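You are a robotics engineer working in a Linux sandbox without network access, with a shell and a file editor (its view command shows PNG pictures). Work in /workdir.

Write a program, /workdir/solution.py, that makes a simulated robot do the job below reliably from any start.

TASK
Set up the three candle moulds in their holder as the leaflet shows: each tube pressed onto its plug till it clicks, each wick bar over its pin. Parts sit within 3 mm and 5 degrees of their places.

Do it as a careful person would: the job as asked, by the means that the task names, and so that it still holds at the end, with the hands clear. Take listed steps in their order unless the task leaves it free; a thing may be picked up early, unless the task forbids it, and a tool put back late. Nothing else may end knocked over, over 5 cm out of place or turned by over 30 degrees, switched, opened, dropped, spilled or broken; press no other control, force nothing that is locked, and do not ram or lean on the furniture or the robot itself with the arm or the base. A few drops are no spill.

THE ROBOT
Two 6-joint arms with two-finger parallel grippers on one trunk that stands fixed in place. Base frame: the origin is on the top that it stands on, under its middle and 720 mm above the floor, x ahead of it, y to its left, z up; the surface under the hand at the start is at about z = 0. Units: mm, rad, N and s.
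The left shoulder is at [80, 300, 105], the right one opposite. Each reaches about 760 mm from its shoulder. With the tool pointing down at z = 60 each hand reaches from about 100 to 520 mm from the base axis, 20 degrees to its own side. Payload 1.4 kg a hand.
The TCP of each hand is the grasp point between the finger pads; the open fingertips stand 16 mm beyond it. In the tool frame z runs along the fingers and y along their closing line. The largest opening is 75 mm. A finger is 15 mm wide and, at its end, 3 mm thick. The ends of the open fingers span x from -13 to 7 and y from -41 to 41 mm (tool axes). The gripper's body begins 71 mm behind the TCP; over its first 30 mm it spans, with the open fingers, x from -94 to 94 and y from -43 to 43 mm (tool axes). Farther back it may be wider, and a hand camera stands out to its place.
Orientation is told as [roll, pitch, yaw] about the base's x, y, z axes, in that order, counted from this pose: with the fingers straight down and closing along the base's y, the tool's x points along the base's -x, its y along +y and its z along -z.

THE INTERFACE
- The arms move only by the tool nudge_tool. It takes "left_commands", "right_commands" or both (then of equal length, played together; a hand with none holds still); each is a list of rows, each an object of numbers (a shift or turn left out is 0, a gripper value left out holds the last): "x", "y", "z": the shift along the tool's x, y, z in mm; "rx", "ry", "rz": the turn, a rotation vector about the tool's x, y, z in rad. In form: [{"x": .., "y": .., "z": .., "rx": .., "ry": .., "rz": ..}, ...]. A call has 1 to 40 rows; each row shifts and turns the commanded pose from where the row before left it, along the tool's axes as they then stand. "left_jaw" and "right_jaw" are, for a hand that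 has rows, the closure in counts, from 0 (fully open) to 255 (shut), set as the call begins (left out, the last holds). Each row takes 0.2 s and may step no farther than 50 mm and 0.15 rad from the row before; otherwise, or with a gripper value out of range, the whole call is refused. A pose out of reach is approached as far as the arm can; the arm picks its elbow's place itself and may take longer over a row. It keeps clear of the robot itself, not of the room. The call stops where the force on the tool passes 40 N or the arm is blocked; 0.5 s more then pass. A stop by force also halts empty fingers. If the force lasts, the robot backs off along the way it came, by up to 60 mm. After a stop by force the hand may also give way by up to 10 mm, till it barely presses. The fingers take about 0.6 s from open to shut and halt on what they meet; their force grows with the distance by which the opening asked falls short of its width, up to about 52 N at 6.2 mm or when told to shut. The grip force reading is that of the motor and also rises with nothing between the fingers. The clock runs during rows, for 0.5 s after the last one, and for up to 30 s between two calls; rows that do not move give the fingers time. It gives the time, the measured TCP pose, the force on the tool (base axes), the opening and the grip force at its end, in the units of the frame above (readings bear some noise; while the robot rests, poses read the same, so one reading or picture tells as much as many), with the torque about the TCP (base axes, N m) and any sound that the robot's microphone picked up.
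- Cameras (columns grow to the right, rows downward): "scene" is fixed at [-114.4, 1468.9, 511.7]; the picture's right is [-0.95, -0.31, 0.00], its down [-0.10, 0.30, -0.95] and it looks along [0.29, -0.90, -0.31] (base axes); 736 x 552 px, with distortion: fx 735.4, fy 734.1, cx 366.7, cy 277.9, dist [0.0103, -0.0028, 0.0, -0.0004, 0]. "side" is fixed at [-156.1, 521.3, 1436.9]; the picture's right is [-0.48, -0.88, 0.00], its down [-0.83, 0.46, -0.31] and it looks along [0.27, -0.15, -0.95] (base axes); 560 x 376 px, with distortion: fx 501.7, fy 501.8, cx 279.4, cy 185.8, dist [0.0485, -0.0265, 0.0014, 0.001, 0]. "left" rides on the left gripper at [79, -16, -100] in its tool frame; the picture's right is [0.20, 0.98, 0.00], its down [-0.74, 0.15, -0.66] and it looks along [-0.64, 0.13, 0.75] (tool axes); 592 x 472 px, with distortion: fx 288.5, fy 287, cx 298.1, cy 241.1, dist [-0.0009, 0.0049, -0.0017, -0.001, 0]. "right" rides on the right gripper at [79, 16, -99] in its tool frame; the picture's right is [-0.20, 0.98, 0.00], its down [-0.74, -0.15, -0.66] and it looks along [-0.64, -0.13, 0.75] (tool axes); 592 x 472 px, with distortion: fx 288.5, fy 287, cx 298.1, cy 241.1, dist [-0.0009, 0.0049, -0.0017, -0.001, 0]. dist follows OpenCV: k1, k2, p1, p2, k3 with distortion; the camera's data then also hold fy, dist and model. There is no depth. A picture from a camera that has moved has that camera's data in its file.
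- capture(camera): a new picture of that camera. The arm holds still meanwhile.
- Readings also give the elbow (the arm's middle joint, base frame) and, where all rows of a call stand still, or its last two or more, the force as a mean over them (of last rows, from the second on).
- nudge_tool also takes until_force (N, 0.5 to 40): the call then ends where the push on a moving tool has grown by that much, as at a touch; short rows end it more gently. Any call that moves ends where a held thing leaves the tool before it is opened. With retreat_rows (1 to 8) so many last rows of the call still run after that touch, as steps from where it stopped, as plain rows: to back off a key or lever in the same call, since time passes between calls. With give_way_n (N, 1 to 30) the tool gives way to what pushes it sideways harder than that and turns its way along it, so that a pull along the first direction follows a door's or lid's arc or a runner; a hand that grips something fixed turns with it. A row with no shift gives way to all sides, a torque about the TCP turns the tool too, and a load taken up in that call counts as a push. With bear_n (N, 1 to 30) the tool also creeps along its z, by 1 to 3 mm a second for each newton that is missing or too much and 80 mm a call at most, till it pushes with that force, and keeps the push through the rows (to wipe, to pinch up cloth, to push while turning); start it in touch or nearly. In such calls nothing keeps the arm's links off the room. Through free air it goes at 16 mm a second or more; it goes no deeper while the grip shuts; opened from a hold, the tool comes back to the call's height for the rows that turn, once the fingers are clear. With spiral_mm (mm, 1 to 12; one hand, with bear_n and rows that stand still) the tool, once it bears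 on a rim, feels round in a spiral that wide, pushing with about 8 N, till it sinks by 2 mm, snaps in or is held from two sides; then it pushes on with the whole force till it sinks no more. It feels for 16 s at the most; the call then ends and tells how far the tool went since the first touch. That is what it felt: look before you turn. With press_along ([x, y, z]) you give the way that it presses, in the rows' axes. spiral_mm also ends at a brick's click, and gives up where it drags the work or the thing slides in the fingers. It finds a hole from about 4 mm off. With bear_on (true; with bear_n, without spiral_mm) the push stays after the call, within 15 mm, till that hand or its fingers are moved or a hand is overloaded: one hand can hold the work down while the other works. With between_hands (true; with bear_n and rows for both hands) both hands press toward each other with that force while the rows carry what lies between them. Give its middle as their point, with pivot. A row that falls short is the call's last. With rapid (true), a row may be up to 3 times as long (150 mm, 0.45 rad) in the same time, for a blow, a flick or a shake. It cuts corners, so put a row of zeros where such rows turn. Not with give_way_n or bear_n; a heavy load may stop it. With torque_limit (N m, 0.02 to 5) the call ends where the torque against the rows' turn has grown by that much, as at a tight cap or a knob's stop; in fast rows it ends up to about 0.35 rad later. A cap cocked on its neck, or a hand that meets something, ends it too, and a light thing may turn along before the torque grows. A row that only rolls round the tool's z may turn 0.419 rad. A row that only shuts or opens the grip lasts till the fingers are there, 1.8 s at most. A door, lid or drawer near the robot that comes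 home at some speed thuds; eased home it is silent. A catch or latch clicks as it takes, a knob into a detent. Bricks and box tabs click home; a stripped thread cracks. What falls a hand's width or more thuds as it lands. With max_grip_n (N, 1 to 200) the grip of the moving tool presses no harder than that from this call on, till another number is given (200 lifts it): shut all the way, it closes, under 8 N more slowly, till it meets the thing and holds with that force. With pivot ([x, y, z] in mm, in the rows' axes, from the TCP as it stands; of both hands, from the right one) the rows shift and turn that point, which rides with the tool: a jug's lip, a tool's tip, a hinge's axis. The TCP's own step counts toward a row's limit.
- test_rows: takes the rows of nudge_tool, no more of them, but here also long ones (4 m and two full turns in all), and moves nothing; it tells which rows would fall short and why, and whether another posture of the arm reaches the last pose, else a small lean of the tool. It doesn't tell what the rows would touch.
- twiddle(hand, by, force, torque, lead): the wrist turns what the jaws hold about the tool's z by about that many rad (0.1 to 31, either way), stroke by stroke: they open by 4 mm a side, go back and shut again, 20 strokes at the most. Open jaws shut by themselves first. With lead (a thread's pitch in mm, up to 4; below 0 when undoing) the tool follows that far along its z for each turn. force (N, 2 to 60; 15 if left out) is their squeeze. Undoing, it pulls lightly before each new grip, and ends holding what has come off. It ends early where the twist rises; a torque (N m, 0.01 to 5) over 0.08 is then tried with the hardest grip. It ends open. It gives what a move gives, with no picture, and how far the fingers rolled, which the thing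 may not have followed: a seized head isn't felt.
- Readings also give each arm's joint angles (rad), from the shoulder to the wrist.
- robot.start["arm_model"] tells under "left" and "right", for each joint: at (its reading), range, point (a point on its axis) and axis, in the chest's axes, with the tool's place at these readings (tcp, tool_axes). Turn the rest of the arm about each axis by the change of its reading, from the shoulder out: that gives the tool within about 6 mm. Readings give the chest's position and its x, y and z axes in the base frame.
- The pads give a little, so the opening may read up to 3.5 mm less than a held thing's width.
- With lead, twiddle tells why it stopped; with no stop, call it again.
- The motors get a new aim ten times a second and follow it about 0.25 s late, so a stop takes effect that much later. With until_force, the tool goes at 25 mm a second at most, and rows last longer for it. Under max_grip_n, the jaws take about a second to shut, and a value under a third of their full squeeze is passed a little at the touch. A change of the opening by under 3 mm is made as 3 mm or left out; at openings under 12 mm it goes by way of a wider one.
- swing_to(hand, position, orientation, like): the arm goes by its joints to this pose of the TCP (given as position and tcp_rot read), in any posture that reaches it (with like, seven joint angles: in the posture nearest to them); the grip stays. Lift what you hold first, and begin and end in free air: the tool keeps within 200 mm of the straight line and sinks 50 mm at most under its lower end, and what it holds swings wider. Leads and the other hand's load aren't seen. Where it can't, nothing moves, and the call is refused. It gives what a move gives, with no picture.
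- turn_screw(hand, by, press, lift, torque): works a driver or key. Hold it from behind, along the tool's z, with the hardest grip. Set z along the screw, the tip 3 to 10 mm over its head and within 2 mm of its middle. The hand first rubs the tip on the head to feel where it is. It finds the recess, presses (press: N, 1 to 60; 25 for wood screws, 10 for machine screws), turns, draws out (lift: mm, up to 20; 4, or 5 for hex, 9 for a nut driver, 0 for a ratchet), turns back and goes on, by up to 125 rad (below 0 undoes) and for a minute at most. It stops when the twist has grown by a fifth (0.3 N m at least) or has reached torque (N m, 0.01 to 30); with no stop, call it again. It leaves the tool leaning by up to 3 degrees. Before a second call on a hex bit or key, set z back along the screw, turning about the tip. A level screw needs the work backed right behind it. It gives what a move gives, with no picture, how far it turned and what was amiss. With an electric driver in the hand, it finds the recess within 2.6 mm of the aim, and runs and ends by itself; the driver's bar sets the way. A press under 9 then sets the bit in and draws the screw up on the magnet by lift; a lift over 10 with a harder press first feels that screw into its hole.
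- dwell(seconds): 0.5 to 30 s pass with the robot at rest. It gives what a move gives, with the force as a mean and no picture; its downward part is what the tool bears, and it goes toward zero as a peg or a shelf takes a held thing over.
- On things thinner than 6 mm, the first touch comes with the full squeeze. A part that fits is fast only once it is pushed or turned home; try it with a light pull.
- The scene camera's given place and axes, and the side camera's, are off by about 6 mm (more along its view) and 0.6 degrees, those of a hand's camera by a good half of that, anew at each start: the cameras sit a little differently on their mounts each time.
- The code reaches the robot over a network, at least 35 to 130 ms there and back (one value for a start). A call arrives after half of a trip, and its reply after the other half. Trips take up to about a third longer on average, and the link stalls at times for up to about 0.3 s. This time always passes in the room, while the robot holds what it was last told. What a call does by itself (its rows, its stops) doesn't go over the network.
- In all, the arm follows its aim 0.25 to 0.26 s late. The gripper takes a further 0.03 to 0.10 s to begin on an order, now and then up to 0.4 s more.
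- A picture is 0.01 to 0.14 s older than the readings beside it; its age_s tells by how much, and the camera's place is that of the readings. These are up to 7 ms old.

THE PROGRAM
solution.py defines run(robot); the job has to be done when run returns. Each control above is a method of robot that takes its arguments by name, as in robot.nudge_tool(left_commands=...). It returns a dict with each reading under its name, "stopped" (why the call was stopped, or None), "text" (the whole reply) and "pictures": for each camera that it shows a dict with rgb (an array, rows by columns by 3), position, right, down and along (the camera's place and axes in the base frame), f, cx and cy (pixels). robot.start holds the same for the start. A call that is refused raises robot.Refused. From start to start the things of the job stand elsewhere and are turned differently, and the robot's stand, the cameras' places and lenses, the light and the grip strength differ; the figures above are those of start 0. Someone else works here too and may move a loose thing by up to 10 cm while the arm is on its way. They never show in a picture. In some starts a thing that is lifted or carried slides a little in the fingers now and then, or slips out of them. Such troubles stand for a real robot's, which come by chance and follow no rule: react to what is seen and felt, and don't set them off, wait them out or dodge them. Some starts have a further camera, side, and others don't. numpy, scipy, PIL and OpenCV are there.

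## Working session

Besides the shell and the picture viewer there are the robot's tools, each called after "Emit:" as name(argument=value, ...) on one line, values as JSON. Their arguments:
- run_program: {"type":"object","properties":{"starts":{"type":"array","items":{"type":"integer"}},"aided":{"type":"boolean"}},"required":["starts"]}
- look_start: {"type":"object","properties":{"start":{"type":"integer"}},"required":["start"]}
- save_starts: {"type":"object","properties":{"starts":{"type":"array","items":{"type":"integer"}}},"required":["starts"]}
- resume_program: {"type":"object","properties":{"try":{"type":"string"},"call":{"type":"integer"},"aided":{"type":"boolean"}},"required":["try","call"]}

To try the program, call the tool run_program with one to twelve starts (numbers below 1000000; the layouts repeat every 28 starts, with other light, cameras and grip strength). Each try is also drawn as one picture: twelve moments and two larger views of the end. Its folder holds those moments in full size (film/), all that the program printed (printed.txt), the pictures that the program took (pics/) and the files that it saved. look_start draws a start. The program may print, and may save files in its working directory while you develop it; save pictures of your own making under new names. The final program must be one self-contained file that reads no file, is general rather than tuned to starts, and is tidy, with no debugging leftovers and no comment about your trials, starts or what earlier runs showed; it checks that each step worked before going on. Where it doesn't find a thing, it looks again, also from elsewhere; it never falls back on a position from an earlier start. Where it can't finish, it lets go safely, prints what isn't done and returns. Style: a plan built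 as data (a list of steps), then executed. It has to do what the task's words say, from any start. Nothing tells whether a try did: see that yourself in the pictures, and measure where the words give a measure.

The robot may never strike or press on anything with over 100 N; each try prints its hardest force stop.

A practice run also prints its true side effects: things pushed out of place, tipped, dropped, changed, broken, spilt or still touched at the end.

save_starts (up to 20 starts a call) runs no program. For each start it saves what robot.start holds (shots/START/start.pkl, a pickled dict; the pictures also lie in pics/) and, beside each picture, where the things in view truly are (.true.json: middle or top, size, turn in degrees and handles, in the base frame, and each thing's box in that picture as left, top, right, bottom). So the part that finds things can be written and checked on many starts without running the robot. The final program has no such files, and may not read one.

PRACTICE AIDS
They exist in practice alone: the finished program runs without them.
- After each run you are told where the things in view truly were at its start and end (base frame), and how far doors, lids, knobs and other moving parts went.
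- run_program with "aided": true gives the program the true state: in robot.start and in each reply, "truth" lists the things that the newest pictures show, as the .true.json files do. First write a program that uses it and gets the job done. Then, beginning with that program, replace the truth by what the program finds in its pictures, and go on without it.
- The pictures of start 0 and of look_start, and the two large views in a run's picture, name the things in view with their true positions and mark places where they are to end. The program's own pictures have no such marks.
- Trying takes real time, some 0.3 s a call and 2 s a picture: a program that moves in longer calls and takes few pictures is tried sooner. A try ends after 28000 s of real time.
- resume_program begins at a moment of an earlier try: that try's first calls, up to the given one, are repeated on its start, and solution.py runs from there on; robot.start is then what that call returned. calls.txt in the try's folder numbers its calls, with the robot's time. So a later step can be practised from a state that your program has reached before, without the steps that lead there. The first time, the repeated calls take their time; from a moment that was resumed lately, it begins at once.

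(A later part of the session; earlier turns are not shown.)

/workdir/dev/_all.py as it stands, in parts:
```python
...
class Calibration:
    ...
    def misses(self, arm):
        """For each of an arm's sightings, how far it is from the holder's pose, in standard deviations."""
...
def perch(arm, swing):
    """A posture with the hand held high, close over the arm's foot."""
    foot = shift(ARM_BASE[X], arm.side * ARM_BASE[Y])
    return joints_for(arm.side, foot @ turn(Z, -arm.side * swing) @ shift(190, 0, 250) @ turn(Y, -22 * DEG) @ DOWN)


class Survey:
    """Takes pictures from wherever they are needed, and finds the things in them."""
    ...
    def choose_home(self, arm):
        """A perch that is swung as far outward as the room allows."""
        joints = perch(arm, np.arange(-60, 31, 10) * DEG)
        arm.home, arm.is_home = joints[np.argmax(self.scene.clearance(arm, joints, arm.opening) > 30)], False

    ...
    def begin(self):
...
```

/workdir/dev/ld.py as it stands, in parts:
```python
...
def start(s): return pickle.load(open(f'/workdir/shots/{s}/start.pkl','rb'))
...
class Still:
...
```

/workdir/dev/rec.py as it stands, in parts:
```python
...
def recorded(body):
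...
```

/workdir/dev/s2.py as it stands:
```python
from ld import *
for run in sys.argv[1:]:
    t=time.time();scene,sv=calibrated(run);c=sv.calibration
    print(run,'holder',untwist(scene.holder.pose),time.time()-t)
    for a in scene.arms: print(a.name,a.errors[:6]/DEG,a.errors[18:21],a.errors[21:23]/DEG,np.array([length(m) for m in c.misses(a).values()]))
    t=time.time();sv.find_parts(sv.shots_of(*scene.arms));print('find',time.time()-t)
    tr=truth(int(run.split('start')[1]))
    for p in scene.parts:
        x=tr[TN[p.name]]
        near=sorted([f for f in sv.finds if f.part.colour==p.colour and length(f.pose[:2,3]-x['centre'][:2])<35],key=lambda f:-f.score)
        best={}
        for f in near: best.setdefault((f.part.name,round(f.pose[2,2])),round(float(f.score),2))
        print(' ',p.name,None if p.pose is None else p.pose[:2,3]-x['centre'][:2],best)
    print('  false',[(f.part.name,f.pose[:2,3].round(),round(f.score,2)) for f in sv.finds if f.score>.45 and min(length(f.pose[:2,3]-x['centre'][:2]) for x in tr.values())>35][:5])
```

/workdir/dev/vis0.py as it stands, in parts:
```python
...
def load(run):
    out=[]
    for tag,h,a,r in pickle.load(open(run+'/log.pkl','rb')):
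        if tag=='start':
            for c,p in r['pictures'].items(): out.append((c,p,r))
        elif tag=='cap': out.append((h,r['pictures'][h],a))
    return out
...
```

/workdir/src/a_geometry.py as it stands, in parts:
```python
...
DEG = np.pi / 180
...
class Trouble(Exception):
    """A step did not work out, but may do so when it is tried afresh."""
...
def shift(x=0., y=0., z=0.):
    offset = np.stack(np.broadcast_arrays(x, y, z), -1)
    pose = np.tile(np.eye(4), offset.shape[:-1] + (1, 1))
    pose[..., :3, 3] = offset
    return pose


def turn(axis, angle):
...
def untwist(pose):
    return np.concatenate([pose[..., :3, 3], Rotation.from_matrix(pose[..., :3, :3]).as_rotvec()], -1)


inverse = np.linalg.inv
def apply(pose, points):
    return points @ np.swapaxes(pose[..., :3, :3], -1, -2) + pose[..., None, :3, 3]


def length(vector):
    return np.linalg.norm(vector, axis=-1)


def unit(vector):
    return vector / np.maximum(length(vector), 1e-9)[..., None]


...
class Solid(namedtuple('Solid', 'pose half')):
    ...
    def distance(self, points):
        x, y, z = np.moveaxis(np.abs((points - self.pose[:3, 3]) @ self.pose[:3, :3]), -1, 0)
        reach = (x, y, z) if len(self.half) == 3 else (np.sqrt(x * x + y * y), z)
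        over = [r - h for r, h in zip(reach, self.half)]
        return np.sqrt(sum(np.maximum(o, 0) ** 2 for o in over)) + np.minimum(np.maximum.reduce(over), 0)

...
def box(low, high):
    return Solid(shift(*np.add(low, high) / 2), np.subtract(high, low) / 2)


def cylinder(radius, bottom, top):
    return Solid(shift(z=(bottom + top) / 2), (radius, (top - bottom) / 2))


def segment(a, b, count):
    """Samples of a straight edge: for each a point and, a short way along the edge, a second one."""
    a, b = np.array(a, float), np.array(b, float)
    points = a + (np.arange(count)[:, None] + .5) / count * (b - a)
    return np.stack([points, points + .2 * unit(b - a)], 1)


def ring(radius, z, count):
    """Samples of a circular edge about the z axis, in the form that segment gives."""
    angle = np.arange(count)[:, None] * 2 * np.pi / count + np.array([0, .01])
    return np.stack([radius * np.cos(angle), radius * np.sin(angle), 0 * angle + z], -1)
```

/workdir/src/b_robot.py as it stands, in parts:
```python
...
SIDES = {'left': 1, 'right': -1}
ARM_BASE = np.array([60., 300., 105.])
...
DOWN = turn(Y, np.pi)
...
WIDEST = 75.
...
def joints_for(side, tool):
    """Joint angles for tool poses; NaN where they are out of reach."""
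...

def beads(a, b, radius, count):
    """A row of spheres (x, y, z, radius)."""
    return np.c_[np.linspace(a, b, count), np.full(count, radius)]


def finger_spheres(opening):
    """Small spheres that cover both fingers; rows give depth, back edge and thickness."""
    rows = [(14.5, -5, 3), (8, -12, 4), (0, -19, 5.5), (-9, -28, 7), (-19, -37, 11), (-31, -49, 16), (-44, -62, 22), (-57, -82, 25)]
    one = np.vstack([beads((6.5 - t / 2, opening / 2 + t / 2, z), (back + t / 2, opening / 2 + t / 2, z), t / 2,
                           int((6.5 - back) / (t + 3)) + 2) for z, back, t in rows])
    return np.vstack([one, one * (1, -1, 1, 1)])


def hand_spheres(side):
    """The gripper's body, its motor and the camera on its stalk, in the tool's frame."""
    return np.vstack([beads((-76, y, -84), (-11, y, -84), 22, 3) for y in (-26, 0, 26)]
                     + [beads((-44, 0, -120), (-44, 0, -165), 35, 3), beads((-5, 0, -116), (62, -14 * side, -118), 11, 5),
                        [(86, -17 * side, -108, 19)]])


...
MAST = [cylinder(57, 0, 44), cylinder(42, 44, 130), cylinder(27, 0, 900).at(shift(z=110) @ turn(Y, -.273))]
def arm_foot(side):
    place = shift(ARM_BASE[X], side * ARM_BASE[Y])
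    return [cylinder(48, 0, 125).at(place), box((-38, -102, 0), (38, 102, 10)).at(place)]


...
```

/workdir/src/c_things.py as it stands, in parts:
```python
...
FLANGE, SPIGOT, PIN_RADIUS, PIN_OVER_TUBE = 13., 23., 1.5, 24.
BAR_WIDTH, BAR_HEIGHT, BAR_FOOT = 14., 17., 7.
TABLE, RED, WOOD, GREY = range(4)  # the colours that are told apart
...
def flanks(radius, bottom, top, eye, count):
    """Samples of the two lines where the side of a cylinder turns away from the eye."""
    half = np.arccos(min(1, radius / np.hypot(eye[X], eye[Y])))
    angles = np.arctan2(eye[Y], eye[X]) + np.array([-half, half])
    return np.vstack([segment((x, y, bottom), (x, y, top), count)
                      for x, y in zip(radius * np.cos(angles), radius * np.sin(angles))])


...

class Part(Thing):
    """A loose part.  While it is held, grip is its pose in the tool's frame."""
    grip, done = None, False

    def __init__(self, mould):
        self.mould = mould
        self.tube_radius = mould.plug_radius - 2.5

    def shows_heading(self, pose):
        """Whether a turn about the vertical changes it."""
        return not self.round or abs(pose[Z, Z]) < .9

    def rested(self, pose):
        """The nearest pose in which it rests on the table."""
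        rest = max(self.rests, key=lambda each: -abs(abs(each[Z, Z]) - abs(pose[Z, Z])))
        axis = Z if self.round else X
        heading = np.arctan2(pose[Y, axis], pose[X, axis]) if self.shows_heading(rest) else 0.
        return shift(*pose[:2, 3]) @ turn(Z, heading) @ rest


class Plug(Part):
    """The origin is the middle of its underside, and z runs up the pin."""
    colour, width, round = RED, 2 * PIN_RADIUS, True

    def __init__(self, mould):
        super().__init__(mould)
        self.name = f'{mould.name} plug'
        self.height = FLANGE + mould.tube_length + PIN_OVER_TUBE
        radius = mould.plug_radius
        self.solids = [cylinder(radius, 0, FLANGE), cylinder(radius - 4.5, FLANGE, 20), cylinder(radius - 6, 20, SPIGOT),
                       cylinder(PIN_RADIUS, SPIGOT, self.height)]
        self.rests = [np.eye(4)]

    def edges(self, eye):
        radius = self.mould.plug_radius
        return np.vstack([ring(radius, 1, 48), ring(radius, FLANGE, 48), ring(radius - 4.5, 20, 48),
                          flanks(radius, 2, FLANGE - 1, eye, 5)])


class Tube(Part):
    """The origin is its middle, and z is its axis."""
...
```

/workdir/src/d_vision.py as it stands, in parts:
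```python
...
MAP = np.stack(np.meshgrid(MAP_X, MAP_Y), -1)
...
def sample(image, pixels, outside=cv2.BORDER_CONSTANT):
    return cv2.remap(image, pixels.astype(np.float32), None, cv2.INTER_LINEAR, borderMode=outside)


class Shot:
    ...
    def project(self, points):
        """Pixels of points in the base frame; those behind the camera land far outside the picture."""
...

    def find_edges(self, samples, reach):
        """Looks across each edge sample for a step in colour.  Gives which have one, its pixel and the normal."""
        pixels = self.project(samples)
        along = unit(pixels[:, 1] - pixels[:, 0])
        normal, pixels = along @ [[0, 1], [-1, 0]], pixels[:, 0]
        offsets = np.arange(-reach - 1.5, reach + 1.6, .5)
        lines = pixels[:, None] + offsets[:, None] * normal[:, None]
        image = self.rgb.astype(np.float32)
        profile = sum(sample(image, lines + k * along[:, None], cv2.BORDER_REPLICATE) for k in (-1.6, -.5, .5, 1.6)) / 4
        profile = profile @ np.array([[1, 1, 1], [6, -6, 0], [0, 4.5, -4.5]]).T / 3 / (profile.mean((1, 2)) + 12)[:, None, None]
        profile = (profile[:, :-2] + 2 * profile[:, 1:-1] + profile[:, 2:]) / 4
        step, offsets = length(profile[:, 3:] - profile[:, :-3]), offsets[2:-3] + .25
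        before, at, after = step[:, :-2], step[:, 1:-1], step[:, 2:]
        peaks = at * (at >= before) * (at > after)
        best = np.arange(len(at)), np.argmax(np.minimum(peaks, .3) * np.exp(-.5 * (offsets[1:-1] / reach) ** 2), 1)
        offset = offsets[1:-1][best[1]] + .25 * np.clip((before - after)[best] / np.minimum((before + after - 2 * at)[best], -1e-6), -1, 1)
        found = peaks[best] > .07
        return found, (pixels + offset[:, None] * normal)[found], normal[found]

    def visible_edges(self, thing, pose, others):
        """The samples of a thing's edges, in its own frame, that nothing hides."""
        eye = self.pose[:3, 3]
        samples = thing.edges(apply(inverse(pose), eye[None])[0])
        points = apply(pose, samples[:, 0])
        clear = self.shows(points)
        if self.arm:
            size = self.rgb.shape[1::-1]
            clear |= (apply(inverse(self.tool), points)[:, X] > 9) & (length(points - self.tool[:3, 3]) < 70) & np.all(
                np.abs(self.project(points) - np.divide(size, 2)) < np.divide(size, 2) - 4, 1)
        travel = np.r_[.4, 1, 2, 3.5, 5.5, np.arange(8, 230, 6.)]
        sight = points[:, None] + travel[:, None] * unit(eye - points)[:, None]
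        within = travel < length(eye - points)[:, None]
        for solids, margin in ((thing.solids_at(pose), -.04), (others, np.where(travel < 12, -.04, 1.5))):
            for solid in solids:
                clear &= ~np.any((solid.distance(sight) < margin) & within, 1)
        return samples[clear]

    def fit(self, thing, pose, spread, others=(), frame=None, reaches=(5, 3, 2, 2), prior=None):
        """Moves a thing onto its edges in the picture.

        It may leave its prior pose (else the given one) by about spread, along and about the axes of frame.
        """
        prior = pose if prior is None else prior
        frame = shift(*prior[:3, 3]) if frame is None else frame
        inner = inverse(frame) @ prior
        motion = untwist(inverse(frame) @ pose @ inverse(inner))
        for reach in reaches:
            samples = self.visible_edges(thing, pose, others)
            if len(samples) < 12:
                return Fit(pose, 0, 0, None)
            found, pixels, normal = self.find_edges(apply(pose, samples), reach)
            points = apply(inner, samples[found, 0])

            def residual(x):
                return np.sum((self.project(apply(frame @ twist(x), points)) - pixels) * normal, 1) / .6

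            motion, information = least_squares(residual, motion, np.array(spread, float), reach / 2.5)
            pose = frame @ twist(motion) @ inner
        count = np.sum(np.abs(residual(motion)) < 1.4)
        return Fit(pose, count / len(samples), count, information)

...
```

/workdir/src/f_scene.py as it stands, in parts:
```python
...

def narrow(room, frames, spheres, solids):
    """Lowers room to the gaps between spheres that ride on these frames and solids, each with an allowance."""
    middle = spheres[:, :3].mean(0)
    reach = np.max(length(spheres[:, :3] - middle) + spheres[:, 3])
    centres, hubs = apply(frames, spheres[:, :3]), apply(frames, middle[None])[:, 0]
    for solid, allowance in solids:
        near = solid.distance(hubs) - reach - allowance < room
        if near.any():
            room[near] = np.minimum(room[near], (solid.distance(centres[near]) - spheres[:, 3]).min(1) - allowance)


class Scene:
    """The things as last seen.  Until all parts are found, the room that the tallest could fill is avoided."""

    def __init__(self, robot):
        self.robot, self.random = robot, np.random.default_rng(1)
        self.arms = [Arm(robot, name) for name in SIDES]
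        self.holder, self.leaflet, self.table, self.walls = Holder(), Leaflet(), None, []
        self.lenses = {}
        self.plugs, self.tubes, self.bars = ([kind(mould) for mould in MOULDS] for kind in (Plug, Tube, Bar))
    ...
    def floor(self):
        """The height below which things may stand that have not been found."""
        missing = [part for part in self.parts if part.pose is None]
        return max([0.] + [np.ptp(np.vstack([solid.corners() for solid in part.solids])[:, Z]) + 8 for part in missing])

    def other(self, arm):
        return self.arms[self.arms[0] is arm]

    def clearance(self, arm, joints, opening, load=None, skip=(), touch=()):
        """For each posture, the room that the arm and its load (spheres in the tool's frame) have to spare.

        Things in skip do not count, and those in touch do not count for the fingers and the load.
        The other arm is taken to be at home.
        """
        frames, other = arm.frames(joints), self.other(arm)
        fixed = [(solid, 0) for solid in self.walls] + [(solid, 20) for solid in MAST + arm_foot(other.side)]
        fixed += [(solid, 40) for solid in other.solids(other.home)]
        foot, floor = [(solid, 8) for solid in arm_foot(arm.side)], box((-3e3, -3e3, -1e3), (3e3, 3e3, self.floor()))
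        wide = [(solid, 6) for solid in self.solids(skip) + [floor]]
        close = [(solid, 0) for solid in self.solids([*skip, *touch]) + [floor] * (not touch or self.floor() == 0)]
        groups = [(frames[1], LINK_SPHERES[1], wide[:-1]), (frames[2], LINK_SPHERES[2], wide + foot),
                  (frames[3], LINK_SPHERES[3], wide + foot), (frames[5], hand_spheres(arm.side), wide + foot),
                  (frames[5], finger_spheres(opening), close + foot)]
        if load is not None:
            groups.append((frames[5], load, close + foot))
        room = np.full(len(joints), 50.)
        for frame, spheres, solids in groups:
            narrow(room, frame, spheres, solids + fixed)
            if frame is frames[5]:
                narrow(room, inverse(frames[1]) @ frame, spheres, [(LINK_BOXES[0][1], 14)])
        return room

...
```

```bash
cd /workdir; python3 - <<'E'
p='src/c_things.py'; s=open(p).read()
old=s[s.index("class Part(Thing):"):]
new='''class Part(Thing):
    """A loose part.  While it is held, grip is its pose in the tool's frame.

    rests are the ways in which it may lie on the table, and turns the motions that leave it looking the same.
    holds are poses of the tool in its frame; each has a cost, and a further one for putting the part in its seat.
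    """
    grip, is_round = None, True

    def __init__(self, mould):
        self.mould, self.tube_radius = mould, mould.plug_radius - 2.5

    def set_holds(self, heights, tilts, ahead):
        """The fingers close on its z axis, this far beyond the TCP, and lean away from the camera by the tilt."""
        height, tilt = np.array(list(itertools.product(heights, tilts))).T
        holds = shift(z=height) @ turn(Y, -tilt * DEG) @ DOWN @ shift(z=-ahead)
        room = np.full(len(holds), 50.)
        for side in SIDES.values():
            narrow(room, holds, hand_spheres(side), [(solid, 0) for solid in self.solids])
        self.holds = holds[room > 3]
        self.hold_costs, self.seat_costs = self.judge(height[room > 3], tilt[room > 3])

    def spheres(self, pose):
        return np.c_[apply(pose, self.beads[:, :3]), self.beads[:, 3]]

    def shows_heading(self, pose):
        """Whether a turn about the vertical changes it."""
        return not self.is_round or abs(pose[Z, Z]) < .9

    def rested(self, pose):
        """The nearest pose in which it rests on the table."""
        rest = max(self.rests, key=lambda each: -abs(abs(each[Z, Z]) - abs(pose[Z, Z])))
        axis = Z if self.is_round else X
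        heading = np.arctan2(pose[Y, axis], pose[X, axis]) if self.shows_heading(rest) else 0.
        return shift(*pose[:2, 3]) @ turn(Z, heading) @ rest


def only(allowed, cost):
    return np.where(allowed, cost, np.inf)


class Plug(Part):
    """The origin is the middle of its underside, and z runs up the pin."""
    colour, width = RED, 2 * PIN_RADIUS
    turns = turn(Z, np.arange(0, 360, 15) * DEG)

    def __init__(self, mould):
        super().__init__(mould)
        self.name = f'{mould.name} plug'
        self.height = FLANGE + mould.tube_length + PIN_OVER_TUBE
        radius = mould.plug_radius
        self.solids = [cylinder(radius, 0, FLANGE), cylinder(radius - 4.5, FLANGE, 20), cylinder(radius - 6, 20, SPIGOT),
                       cylinder(PIN_RADIUS, SPIGOT, self.height)]
        self.beads = np.vstack([hoop(radius - 8, 10, 11), beads((0, 0, 20), (0, 0, self.height), 4, 20)])
        self.rests = [np.eye(4)]
        self.set_holds(self.height - np.array([15, 35, 55]), range(-50, 81, 10), 0)

    def judge(self, height, tilt):
        return height / 40, only((tilt > -35) & (tilt < 45), np.abs(tilt - 12) / 12)

    def edges(self, eye):
        radius = self.mould.plug_radius
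        return np.vstack([ring(radius, 1, 48), ring(radius, FLANGE, 48), ring(radius - 4.5, 20, 48),
                          flanks(radius, 2, FLANGE - 1, eye, 5), flanks(PIN_RADIUS, 30, self.height - 8, eye, 20)])


class Tube(Part):
    """The origin is its middle, and z is its axis."""
    colour = GREY
    turns = np.vstack([Plug.turns, Plug.turns @ DOWN])

    def __init__(self, mould):
        super().__init__(mould)
        self.name = f'{mould.name} tube'
        self.width, self.half = 2 * self.tube_radius, mould.tube_length / 2
        self.solids = [cylinder(self.tube_radius, -self.half, self.half)]
        self.beads = np.vstack([hoop(self.tube_radius - 6, z, 8) for z in np.linspace(5 - self.half, self.half - 5, 9)])
        self.rests = [shift(z=self.half), shift(z=self.tube_radius) @ turn(Y, np.pi / 2)]
        self.set_holds(np.arange(self.half - 16, -4, -11.), [t for t in range(-90, 91, 8)], 5)

    def judge(self, height, tilt):
        return np.abs(height) / 40, only((tilt > 0) & (tilt < 40) & (self.half - height < 52), np.abs(tilt - 14) / 6)

    def edges(self, eye):
        return np.vstack([ring(self.tube_radius, z, 56) for z in (-self.half, self.half)]
                         + [flanks(self.tube_radius, 2 - self.half, self.half - 2, eye, 30)])


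class Bar(Part):
    """The origin lies under the hole, level with the soles of its feet, and x runs along it."""
    colour, width, is_round = WOOD, BAR_WIDTH, False
    turns = turn(Z, np.array([0, np.pi]))

    def __init__(self, mould):
        super().__init__(mould)
        self.name = f'{mould.bar_name} bar'
        x, y = self.tube_radius + 9.5, BAR_WIDTH / 2
        self.solids = [box((-x, -y, BAR_FOOT), (x, y, BAR_HEIGHT)),
                       box((-x, -y, 0), (8 - x, y, BAR_FOOT)), box((x - 8, -y, 0), (x, y, BAR_FOOT))]
        self.beads = beads((6 - x, 0, 9), (x - 6, 0, 9), 11, 8)
        self.rests = [np.eye(4)]
        profile = [(-x, 0), (-x, BAR_HEIGHT), (x, BAR_HEIGHT), (x, 0), (x - 8, 0), (x - 8, BAR_FOOT), (8 - x, BAR_FOOT), (8 - x, 0)]
        lines = [((a[0], side, a[1]), (b[0], side, b[1])) for side in (-y, y) for a, b in zip(profile, np.roll(profile, 1, 0))]
        lines += [((a[0], -y, a[1]), (a[0], y, a[1])) for a in profile[:4]]
        self.samples = np.vstack([segment(a, b, int(length(np.subtract(a, b)) ** .5 * 2)) for a, b in lines]
                                 + [ring(2.3, BAR_HEIGHT, 12)])
        self.set_holds([14], range(-30, 56, 5), 10)

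    def judge(self, height, tilt):
        return np.abs(tilt - 10) / 15, 0 * tilt

    def edges(self, eye):
        return self.samples


'''
s=s.replace(old,new)
open(p,'w').write(s)

p='src/f_scene.py'; s=open(p).read()
nar=s[s.index("def narrow("):s.index("class Scene:")]
s=s.replace(nar,'')
s=s.replace("load=None, skip=(), touch=()):","load=None, skip=()):")
s=s.replace("""        Things in skip do not count, and those in touch do not count for the fingers and the load.
        The other arm is taken to be at home.""","""        Things in skip do not count, and the other arm is taken to be at home.""")
s=s.replace("""        close = [(solid, 0) for solid in self.solids([*skip, *touch]) + [floor] * (not touch or self.floor() == 0)]
""","""        close = [(solid, 0) for solid, _ in wide]
""")
open(p,'w').write(s)

p='src/b_robot.py'; s=open(p).read()
bd=s[s.index("def beads("):s.index("def finger_spheres(")]
s=s.replace(bd,'')
open(p,'w').write(s)
p='src/a_geometry.py'; s=open(p).read()
s+=bd+'''def hoop(radius, z, thickness):
    """Spheres on a circle about the z axis."""
    return np.c_[ring(radius, z, 12)[:, 0], np.full(12, thickness)]


'''+nar
open(p,'w').write(s)

p='src/d_vision.py'; s=open(p).read()
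old=s[s.index("    def find_edges("):s.index("    def visible_edges(")]
new='''    def find_edges(self, samples, reach, slide=0):
        """Looks across each edge sample for a step in colour.  Gives which have one, its pixel and the normal.

        With slide, all samples are first moved together by up to so many pixels, to where they meet the most steps.
        """
        pixels = self.project(samples)
        along = unit(pixels[:, 1] - pixels[:, 0])
        normal, pixels = along @ [[0, 1], [-1, 0]], pixels[:, 0]
        offsets = np.arange(-reach - slide - 1.5, reach + slide + 1.6, .5)
        lines = pixels[:, None] + offsets[:, None] * normal[:, None]
        image = self.rgb.astype(np.float32)
        profile = sum(sample(image, lines + k * along[:, None], cv2.BORDER_REPLICATE) for k in (-1.6, -.5, .5, 1.6)) / 4
        profile = profile @ np.array([[1, 1, 1], [6, -6, 0], [0, 4.5, -4.5]]).T / 3 / (profile.mean((1, 2)) + 12)[:, None, None]
        profile = (profile[:, :-2] + 2 * profile[:, 1:-1] + profile[:, 2:]) / 4
        step, offsets = length(profile[:, 3:] - profile[:, :-3]), offsets[3:-4] + .25
        before, at, after = step[:, :-2], step[:, 1:-1], step[:, 2:]
        moves = np.array([move for move in itertools.product(range(-slide, slide + 1), repeat=2) if length(move) <= slide])
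        columns = np.clip(np.round(2 * (normal @ moves.T - offsets[0])).astype(int), 0, len(offsets) - 1)
        votes = np.take_along_axis(np.tanh(at / .3), columns, 1).sum(0) * (1 - .1 * length(moves) / (slide + 1))
        away = (offsets - (normal @ moves[np.argmax(votes)])[:, None]) / reach
        peaks = at * (at >= before) * (at > after) * (np.abs(away) < 1)
        best = np.arange(len(at)), np.argmax(np.minimum(peaks, .3) * np.exp(-.5 * away ** 2), 1)
        offset = offsets[best[1]] + .25 * np.clip((before - after)[best] / np.minimum((before + after - 2 * at)[best], -1e-6), -1, 1)
        found = peaks[best] > .07
        return found, (pixels + offset[:, None] * normal)[found], normal[found]

'''
s=s.replace(old,new)
s=s.replace("reaches=(5, 3, 2, 2), prior=None):","reaches=(5, 3, 2, 2), prior=None, slide=0):")
s=s.replace("        for reach in reaches:\n            samples = self.visible","        for reach, slide in zip(reaches, [slide] + [0] * len(reaches)):\n            samples = self.visible")
s=s.replace("self.find_edges(apply(pose, samples), reach)","self.find_edges(apply(pose, samples), reach, slide)")
s=s.replace("motion, np.array(spread, float), reach / 2.5)","motion, np.array(spread, float), reach / 2.5 + slide)")
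open(p,'w').write(s)
E
cat > src/i_planner.py <<'E'
# ---------------------------------------------------------------- choosing how to take a part, and where to put it

Stop = namedtuple('Stop', 'pose lift is_seat')  # a place for a part, and how far it comes down onto it
Stance = namedtuple('Stance', 'pose opening')  # the part's pose, turned to suit the hold, and the width of the open jaws
Move = namedtuple('Move', 'arm hold source target stop')
BACK_OFF, LIFT = 55., 35.


class Planner:
    """Finds a hold that suits both ends of a move.  Where there is none, the part is put down on the way."""

    def __init__(self, scene):
        self.scene = scene

    def stances(self, arm, part, stop, wanted):
        """For each hold, the cost of having the part at this stop in it, and the best stance."""
        poses = stop.pose @ part.turns
        tools = poses[:, None] @ part.holds
        extra = part.seat_costs * stop.is_seat if stop.is_seat else 0
        costs = only((tools[..., Z, Z] < 0) & (np.abs(tools[..., Z, Y]) < .72) & wanted, extra + 6 * np.abs(tools[..., Z, Y]))
        chosen = np.isfinite(costs)
        tools = tools[chosen]
        ways = arm.joints_for(np.stack([tools, tools @ shift(z=-BACK_OFF), shift(z=stop.lift / 2) @ tools, shift(z=stop.lift) @ tools]))
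        slack = arm.slack(ways).min(0)
        cost = only(slack > 3 * DEG, np.maximum(0, 14 * DEG - slack) / (3 * DEG))
        left, openings, penalty = np.isfinite(cost), np.zeros(len(cost)), np.full(len(cost), np.inf)
        for gap in (24, 12, 6) if stop.pose is part.pose else (12,):
            opening = min(WIDEST, part.width + gap)
            if left.any():
                room = self.scene.clearance(arm, ways[:, left].reshape(-1, 6), opening, skip=[part]).reshape(4, -1).min(0)
                offer = np.full(len(cost), np.inf)
                offer[left] = only(room > 1, 24 / (np.clip(room, 0, 20) + 1) + 24 / gap)
                openings, penalty = np.where(offer < penalty, opening, openings), np.minimum(offer, penalty)
                left[left] = room < 6
        costs[chosen] += cost + penalty
        widths = np.zeros(costs.shape)
        widths[chosen] = openings
        best = costs.argmin(0), np.arange(len(part.holds))
        return costs[best], [Stance(poses[k], width) for k, width in zip(best[0], widths[best])]

    def spots(self, part, count=7):
        """Free places on the table in easy reach, well apart from each other."""
        scene = self.scene
        cells = np.dstack([MAP, 0 * MAP[..., 0]])[::5, ::5].reshape(-1, 3)
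        cells = cells[(scene.table.distance(cells + (0, 0, 0)) < 1) & (cells[:, X] > 60)]
        solids = scene.solids([part]) + MAST + arm_foot(1) + arm_foot(-1)
        gaps = np.min([solid.distance(cells + (0, 0, z)) for solid in solids for z in (10, 100)], 0)
        gaps = np.minimum(gaps, np.min([wall.distance(cells) for wall in scene.walls], 0) - 70)
        reach = np.array([length(cells[:, :2] - ARM_BASE[:2] * (1, side)) for side in SIDES.values()])
        worth = np.minimum(gaps, 130) - .35 * np.abs(reach - 360).min(0) - .1 * np.abs(reach - 360).max(0)
        worth, spots = np.where(gaps > 30 + part.width, worth, -np.inf), []
        while len(spots) < count and worth.max() > -np.inf:
            spots.append(cells[np.argmax(worth)])
            worth[length(cells - spots[-1]) < 90] = -np.inf
        return spots

    def next_move(self, part, seat):
        """The first move on the cheapest way that takes a part to its seat."""
        arms, stops, tables = self.scene.arms, [], []

        def add(stop, wanted=True):
            stops.append(stop)
            tables.append([self.stances(arm, part, stop, wanted) for arm in arms])

        add(Stop(part.pose, LIFT, False))
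        add(seat)
        spots = self.spots(part)
        stages = [[]] + [[shift(*spot) @ turn(Z, heading * DEG) @ rest for spot in spots
                          for heading in range(0, 180, 30 if part.shows_heading(rest) else 180)] for rest in part.rests]
        best = np.inf, None
        for stage in stages:
            for pose in stage:
                add(Stop(pose, LIFT, False))
            costs = np.array([[cost for cost, _ in table] for table in tables])
            links = costs[:, None] + costs + part.hold_costs + 6
            cheapest = links.min((2, 3))
            total, previous = dijkstra(np.where(np.isfinite(cheapest), cheapest, 0), indices=1, return_predecessors=True)
            if total[0] < np.inf:
                to = previous[0]
                k, hold = np.unravel_index(np.argmin(links[0, to]), costs.shape[1:])
                best = total[0], Move(arms[k], part.holds[hold], tables[0][k][1][hold], tables[to][k][1][hold], stops[to])
                self.debug = total[0], to, previous[to], links[0, to].min()  #DBG
            if best[0] < (28 if not stage else 70):
                break
        if best[1] is None:
            raise Trouble(f'there is no way to take the {part.name} to its place')
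        return best[1]


E
cat >> dev/ld.py <<'E'
HOLDERS={}
def scene_from_truth(s):
    """a scene laid out from the truth, with tube headings and furniture from a quick look"""
    d=pickle.load(open('/workdir/dev/layouts.pkl','rb'))[s]
    robot=Still([(0,0,start(s))]);scene=Scene(robot)
    scene.holder.pose,scene.leaflet.pose=d['holder'],d['leaflet']
    scene.table=box((-630,-446,-50),(610,384,0)).at(scene.holder.pose if d['flip']==0 else scene.holder.pose@turn(Z,np.pi))
    scene.walls=[box((-2e3,y,-1e3),(2e3,y+500,2e3)).at(scene.table.pose) for y in (-415-530,415+30)]
    for p in scene.parts: p.pose=d[p.name]
    sv=Survey(scene)
    for a in scene.arms: a.home=perch(a,0)
    for a in scene.arms: sv.choose_home(a)
    return scene
E
cat > dev/x1.py <<'E'
def body(robot):
    scene=Scene(robot);sv=Survey(scene)
    try: sv.begin()
    finally:
        for a in scene.arms: print(a.name,'off',a.errors[:6]/DEG,'miss',np.array([length(m) for m in sv.calibration.misses(a).values()]),'home',round(a.home[0]/DEG))
        print('holder',untwist(scene.holder.pose),'leaflet',untwist(scene.leaflet.pose),'shots',len(sv.shots))
        print('table',scene.table.half,(inverse(scene.holder.pose)@scene.table.pose)[:2,3])
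        print([(p.name,None if p.pose is None else p.pose[:2,3].round().tolist()) for p in scene.parts])
        _pickle.dump({t.name:t.pose for t in [scene.holder,scene.leaflet]+scene.parts}|{'table':tuple(scene.table),'walls':[tuple(w) for w in scene.walls]},open('layout.pkl','wb'))
run=recorded(body)
E
dev/mk.sh x1; python3 dev/s2.py 009_start3 | cut -c1-150
```

```text
009_start3 holder [395.81 -31.98   0.     0.     0.     0.  ] 17.88500952720642
left [ 0.43  0.05 -0.29  0.42  2.1   0.12] [ 0.23 -0.29  0.5 ] [ 0.04 -0.05] [0.86 1.97 0.97 4.03 1.32 1.62 1.38]
right [ 0.74  0.1  -0.44 -3.9   1.91  0.42] [-0.23  0.29 -1.32] [-0.04 -0.06] [1.54 0.95 1.36 1.62 1.91 1.06 1.07 0.96]
find 4.151508331298828
  slim plug [-0.4   0.37] {('slim plug', 1): 0.84, ('middle plug', 1): 0.49, ('stout plug', 1): 0.36}
  middle plug [ 2.43 -2.05] {('middle plug', 1): 0.86, ('slim plug', 1): 0.69, ('stout plug', 1): 0.59}
  stout plug [ 1.93 -2.31] {('stout plug', 1): 0.83, ('middle plug', 1): 0.7, ('slim plug', 1): 0.5}
  slim tube [-0.16 -1.82] {('slim tube', 0): 0.93, ('middle tube', 0): 0.67, ('stout tube', 0): 0.48, ('slim tube', 1): 0.44}
  middle tube [ 0.83 -2.73] {('middle tube', 0): 0.92, ('slim tube', 0): 0.64, ('stout tube', 0): 0.57, ('stout tube', 1): 0.52, ('middle tube', 1): 0
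  stout tube [1.13 0.19] {('stout tube', 0): 0.92, ('middle tube', 0): 0.7, ('stout tube', 1): 0.62, ('middle tube', 1): 0.52, ('slim tube', 0): 0.48,
  short bar [-0.61 -1.11] {('short bar', 1): 0.87, ('middle bar', 1): 0.74, ('long bar', 1): 0.68}
  middle bar [-0.22 -1.32] {('middle bar', 1): 0.91, ('long bar', 1): 0.77, ('short bar', 1): 0.76}
  long bar [ 1.5  -1.82] {('long bar', 1): 0.85, ('middle bar', 1): 0.72, ('short bar', 1): 0.71}
  false [('stout tube', array([  99., -107.]), np.float64(0.5)), ('stout tube', array([ 34., -10.]), np.float64(0.46)), ('short bar', array([-33., 376
```

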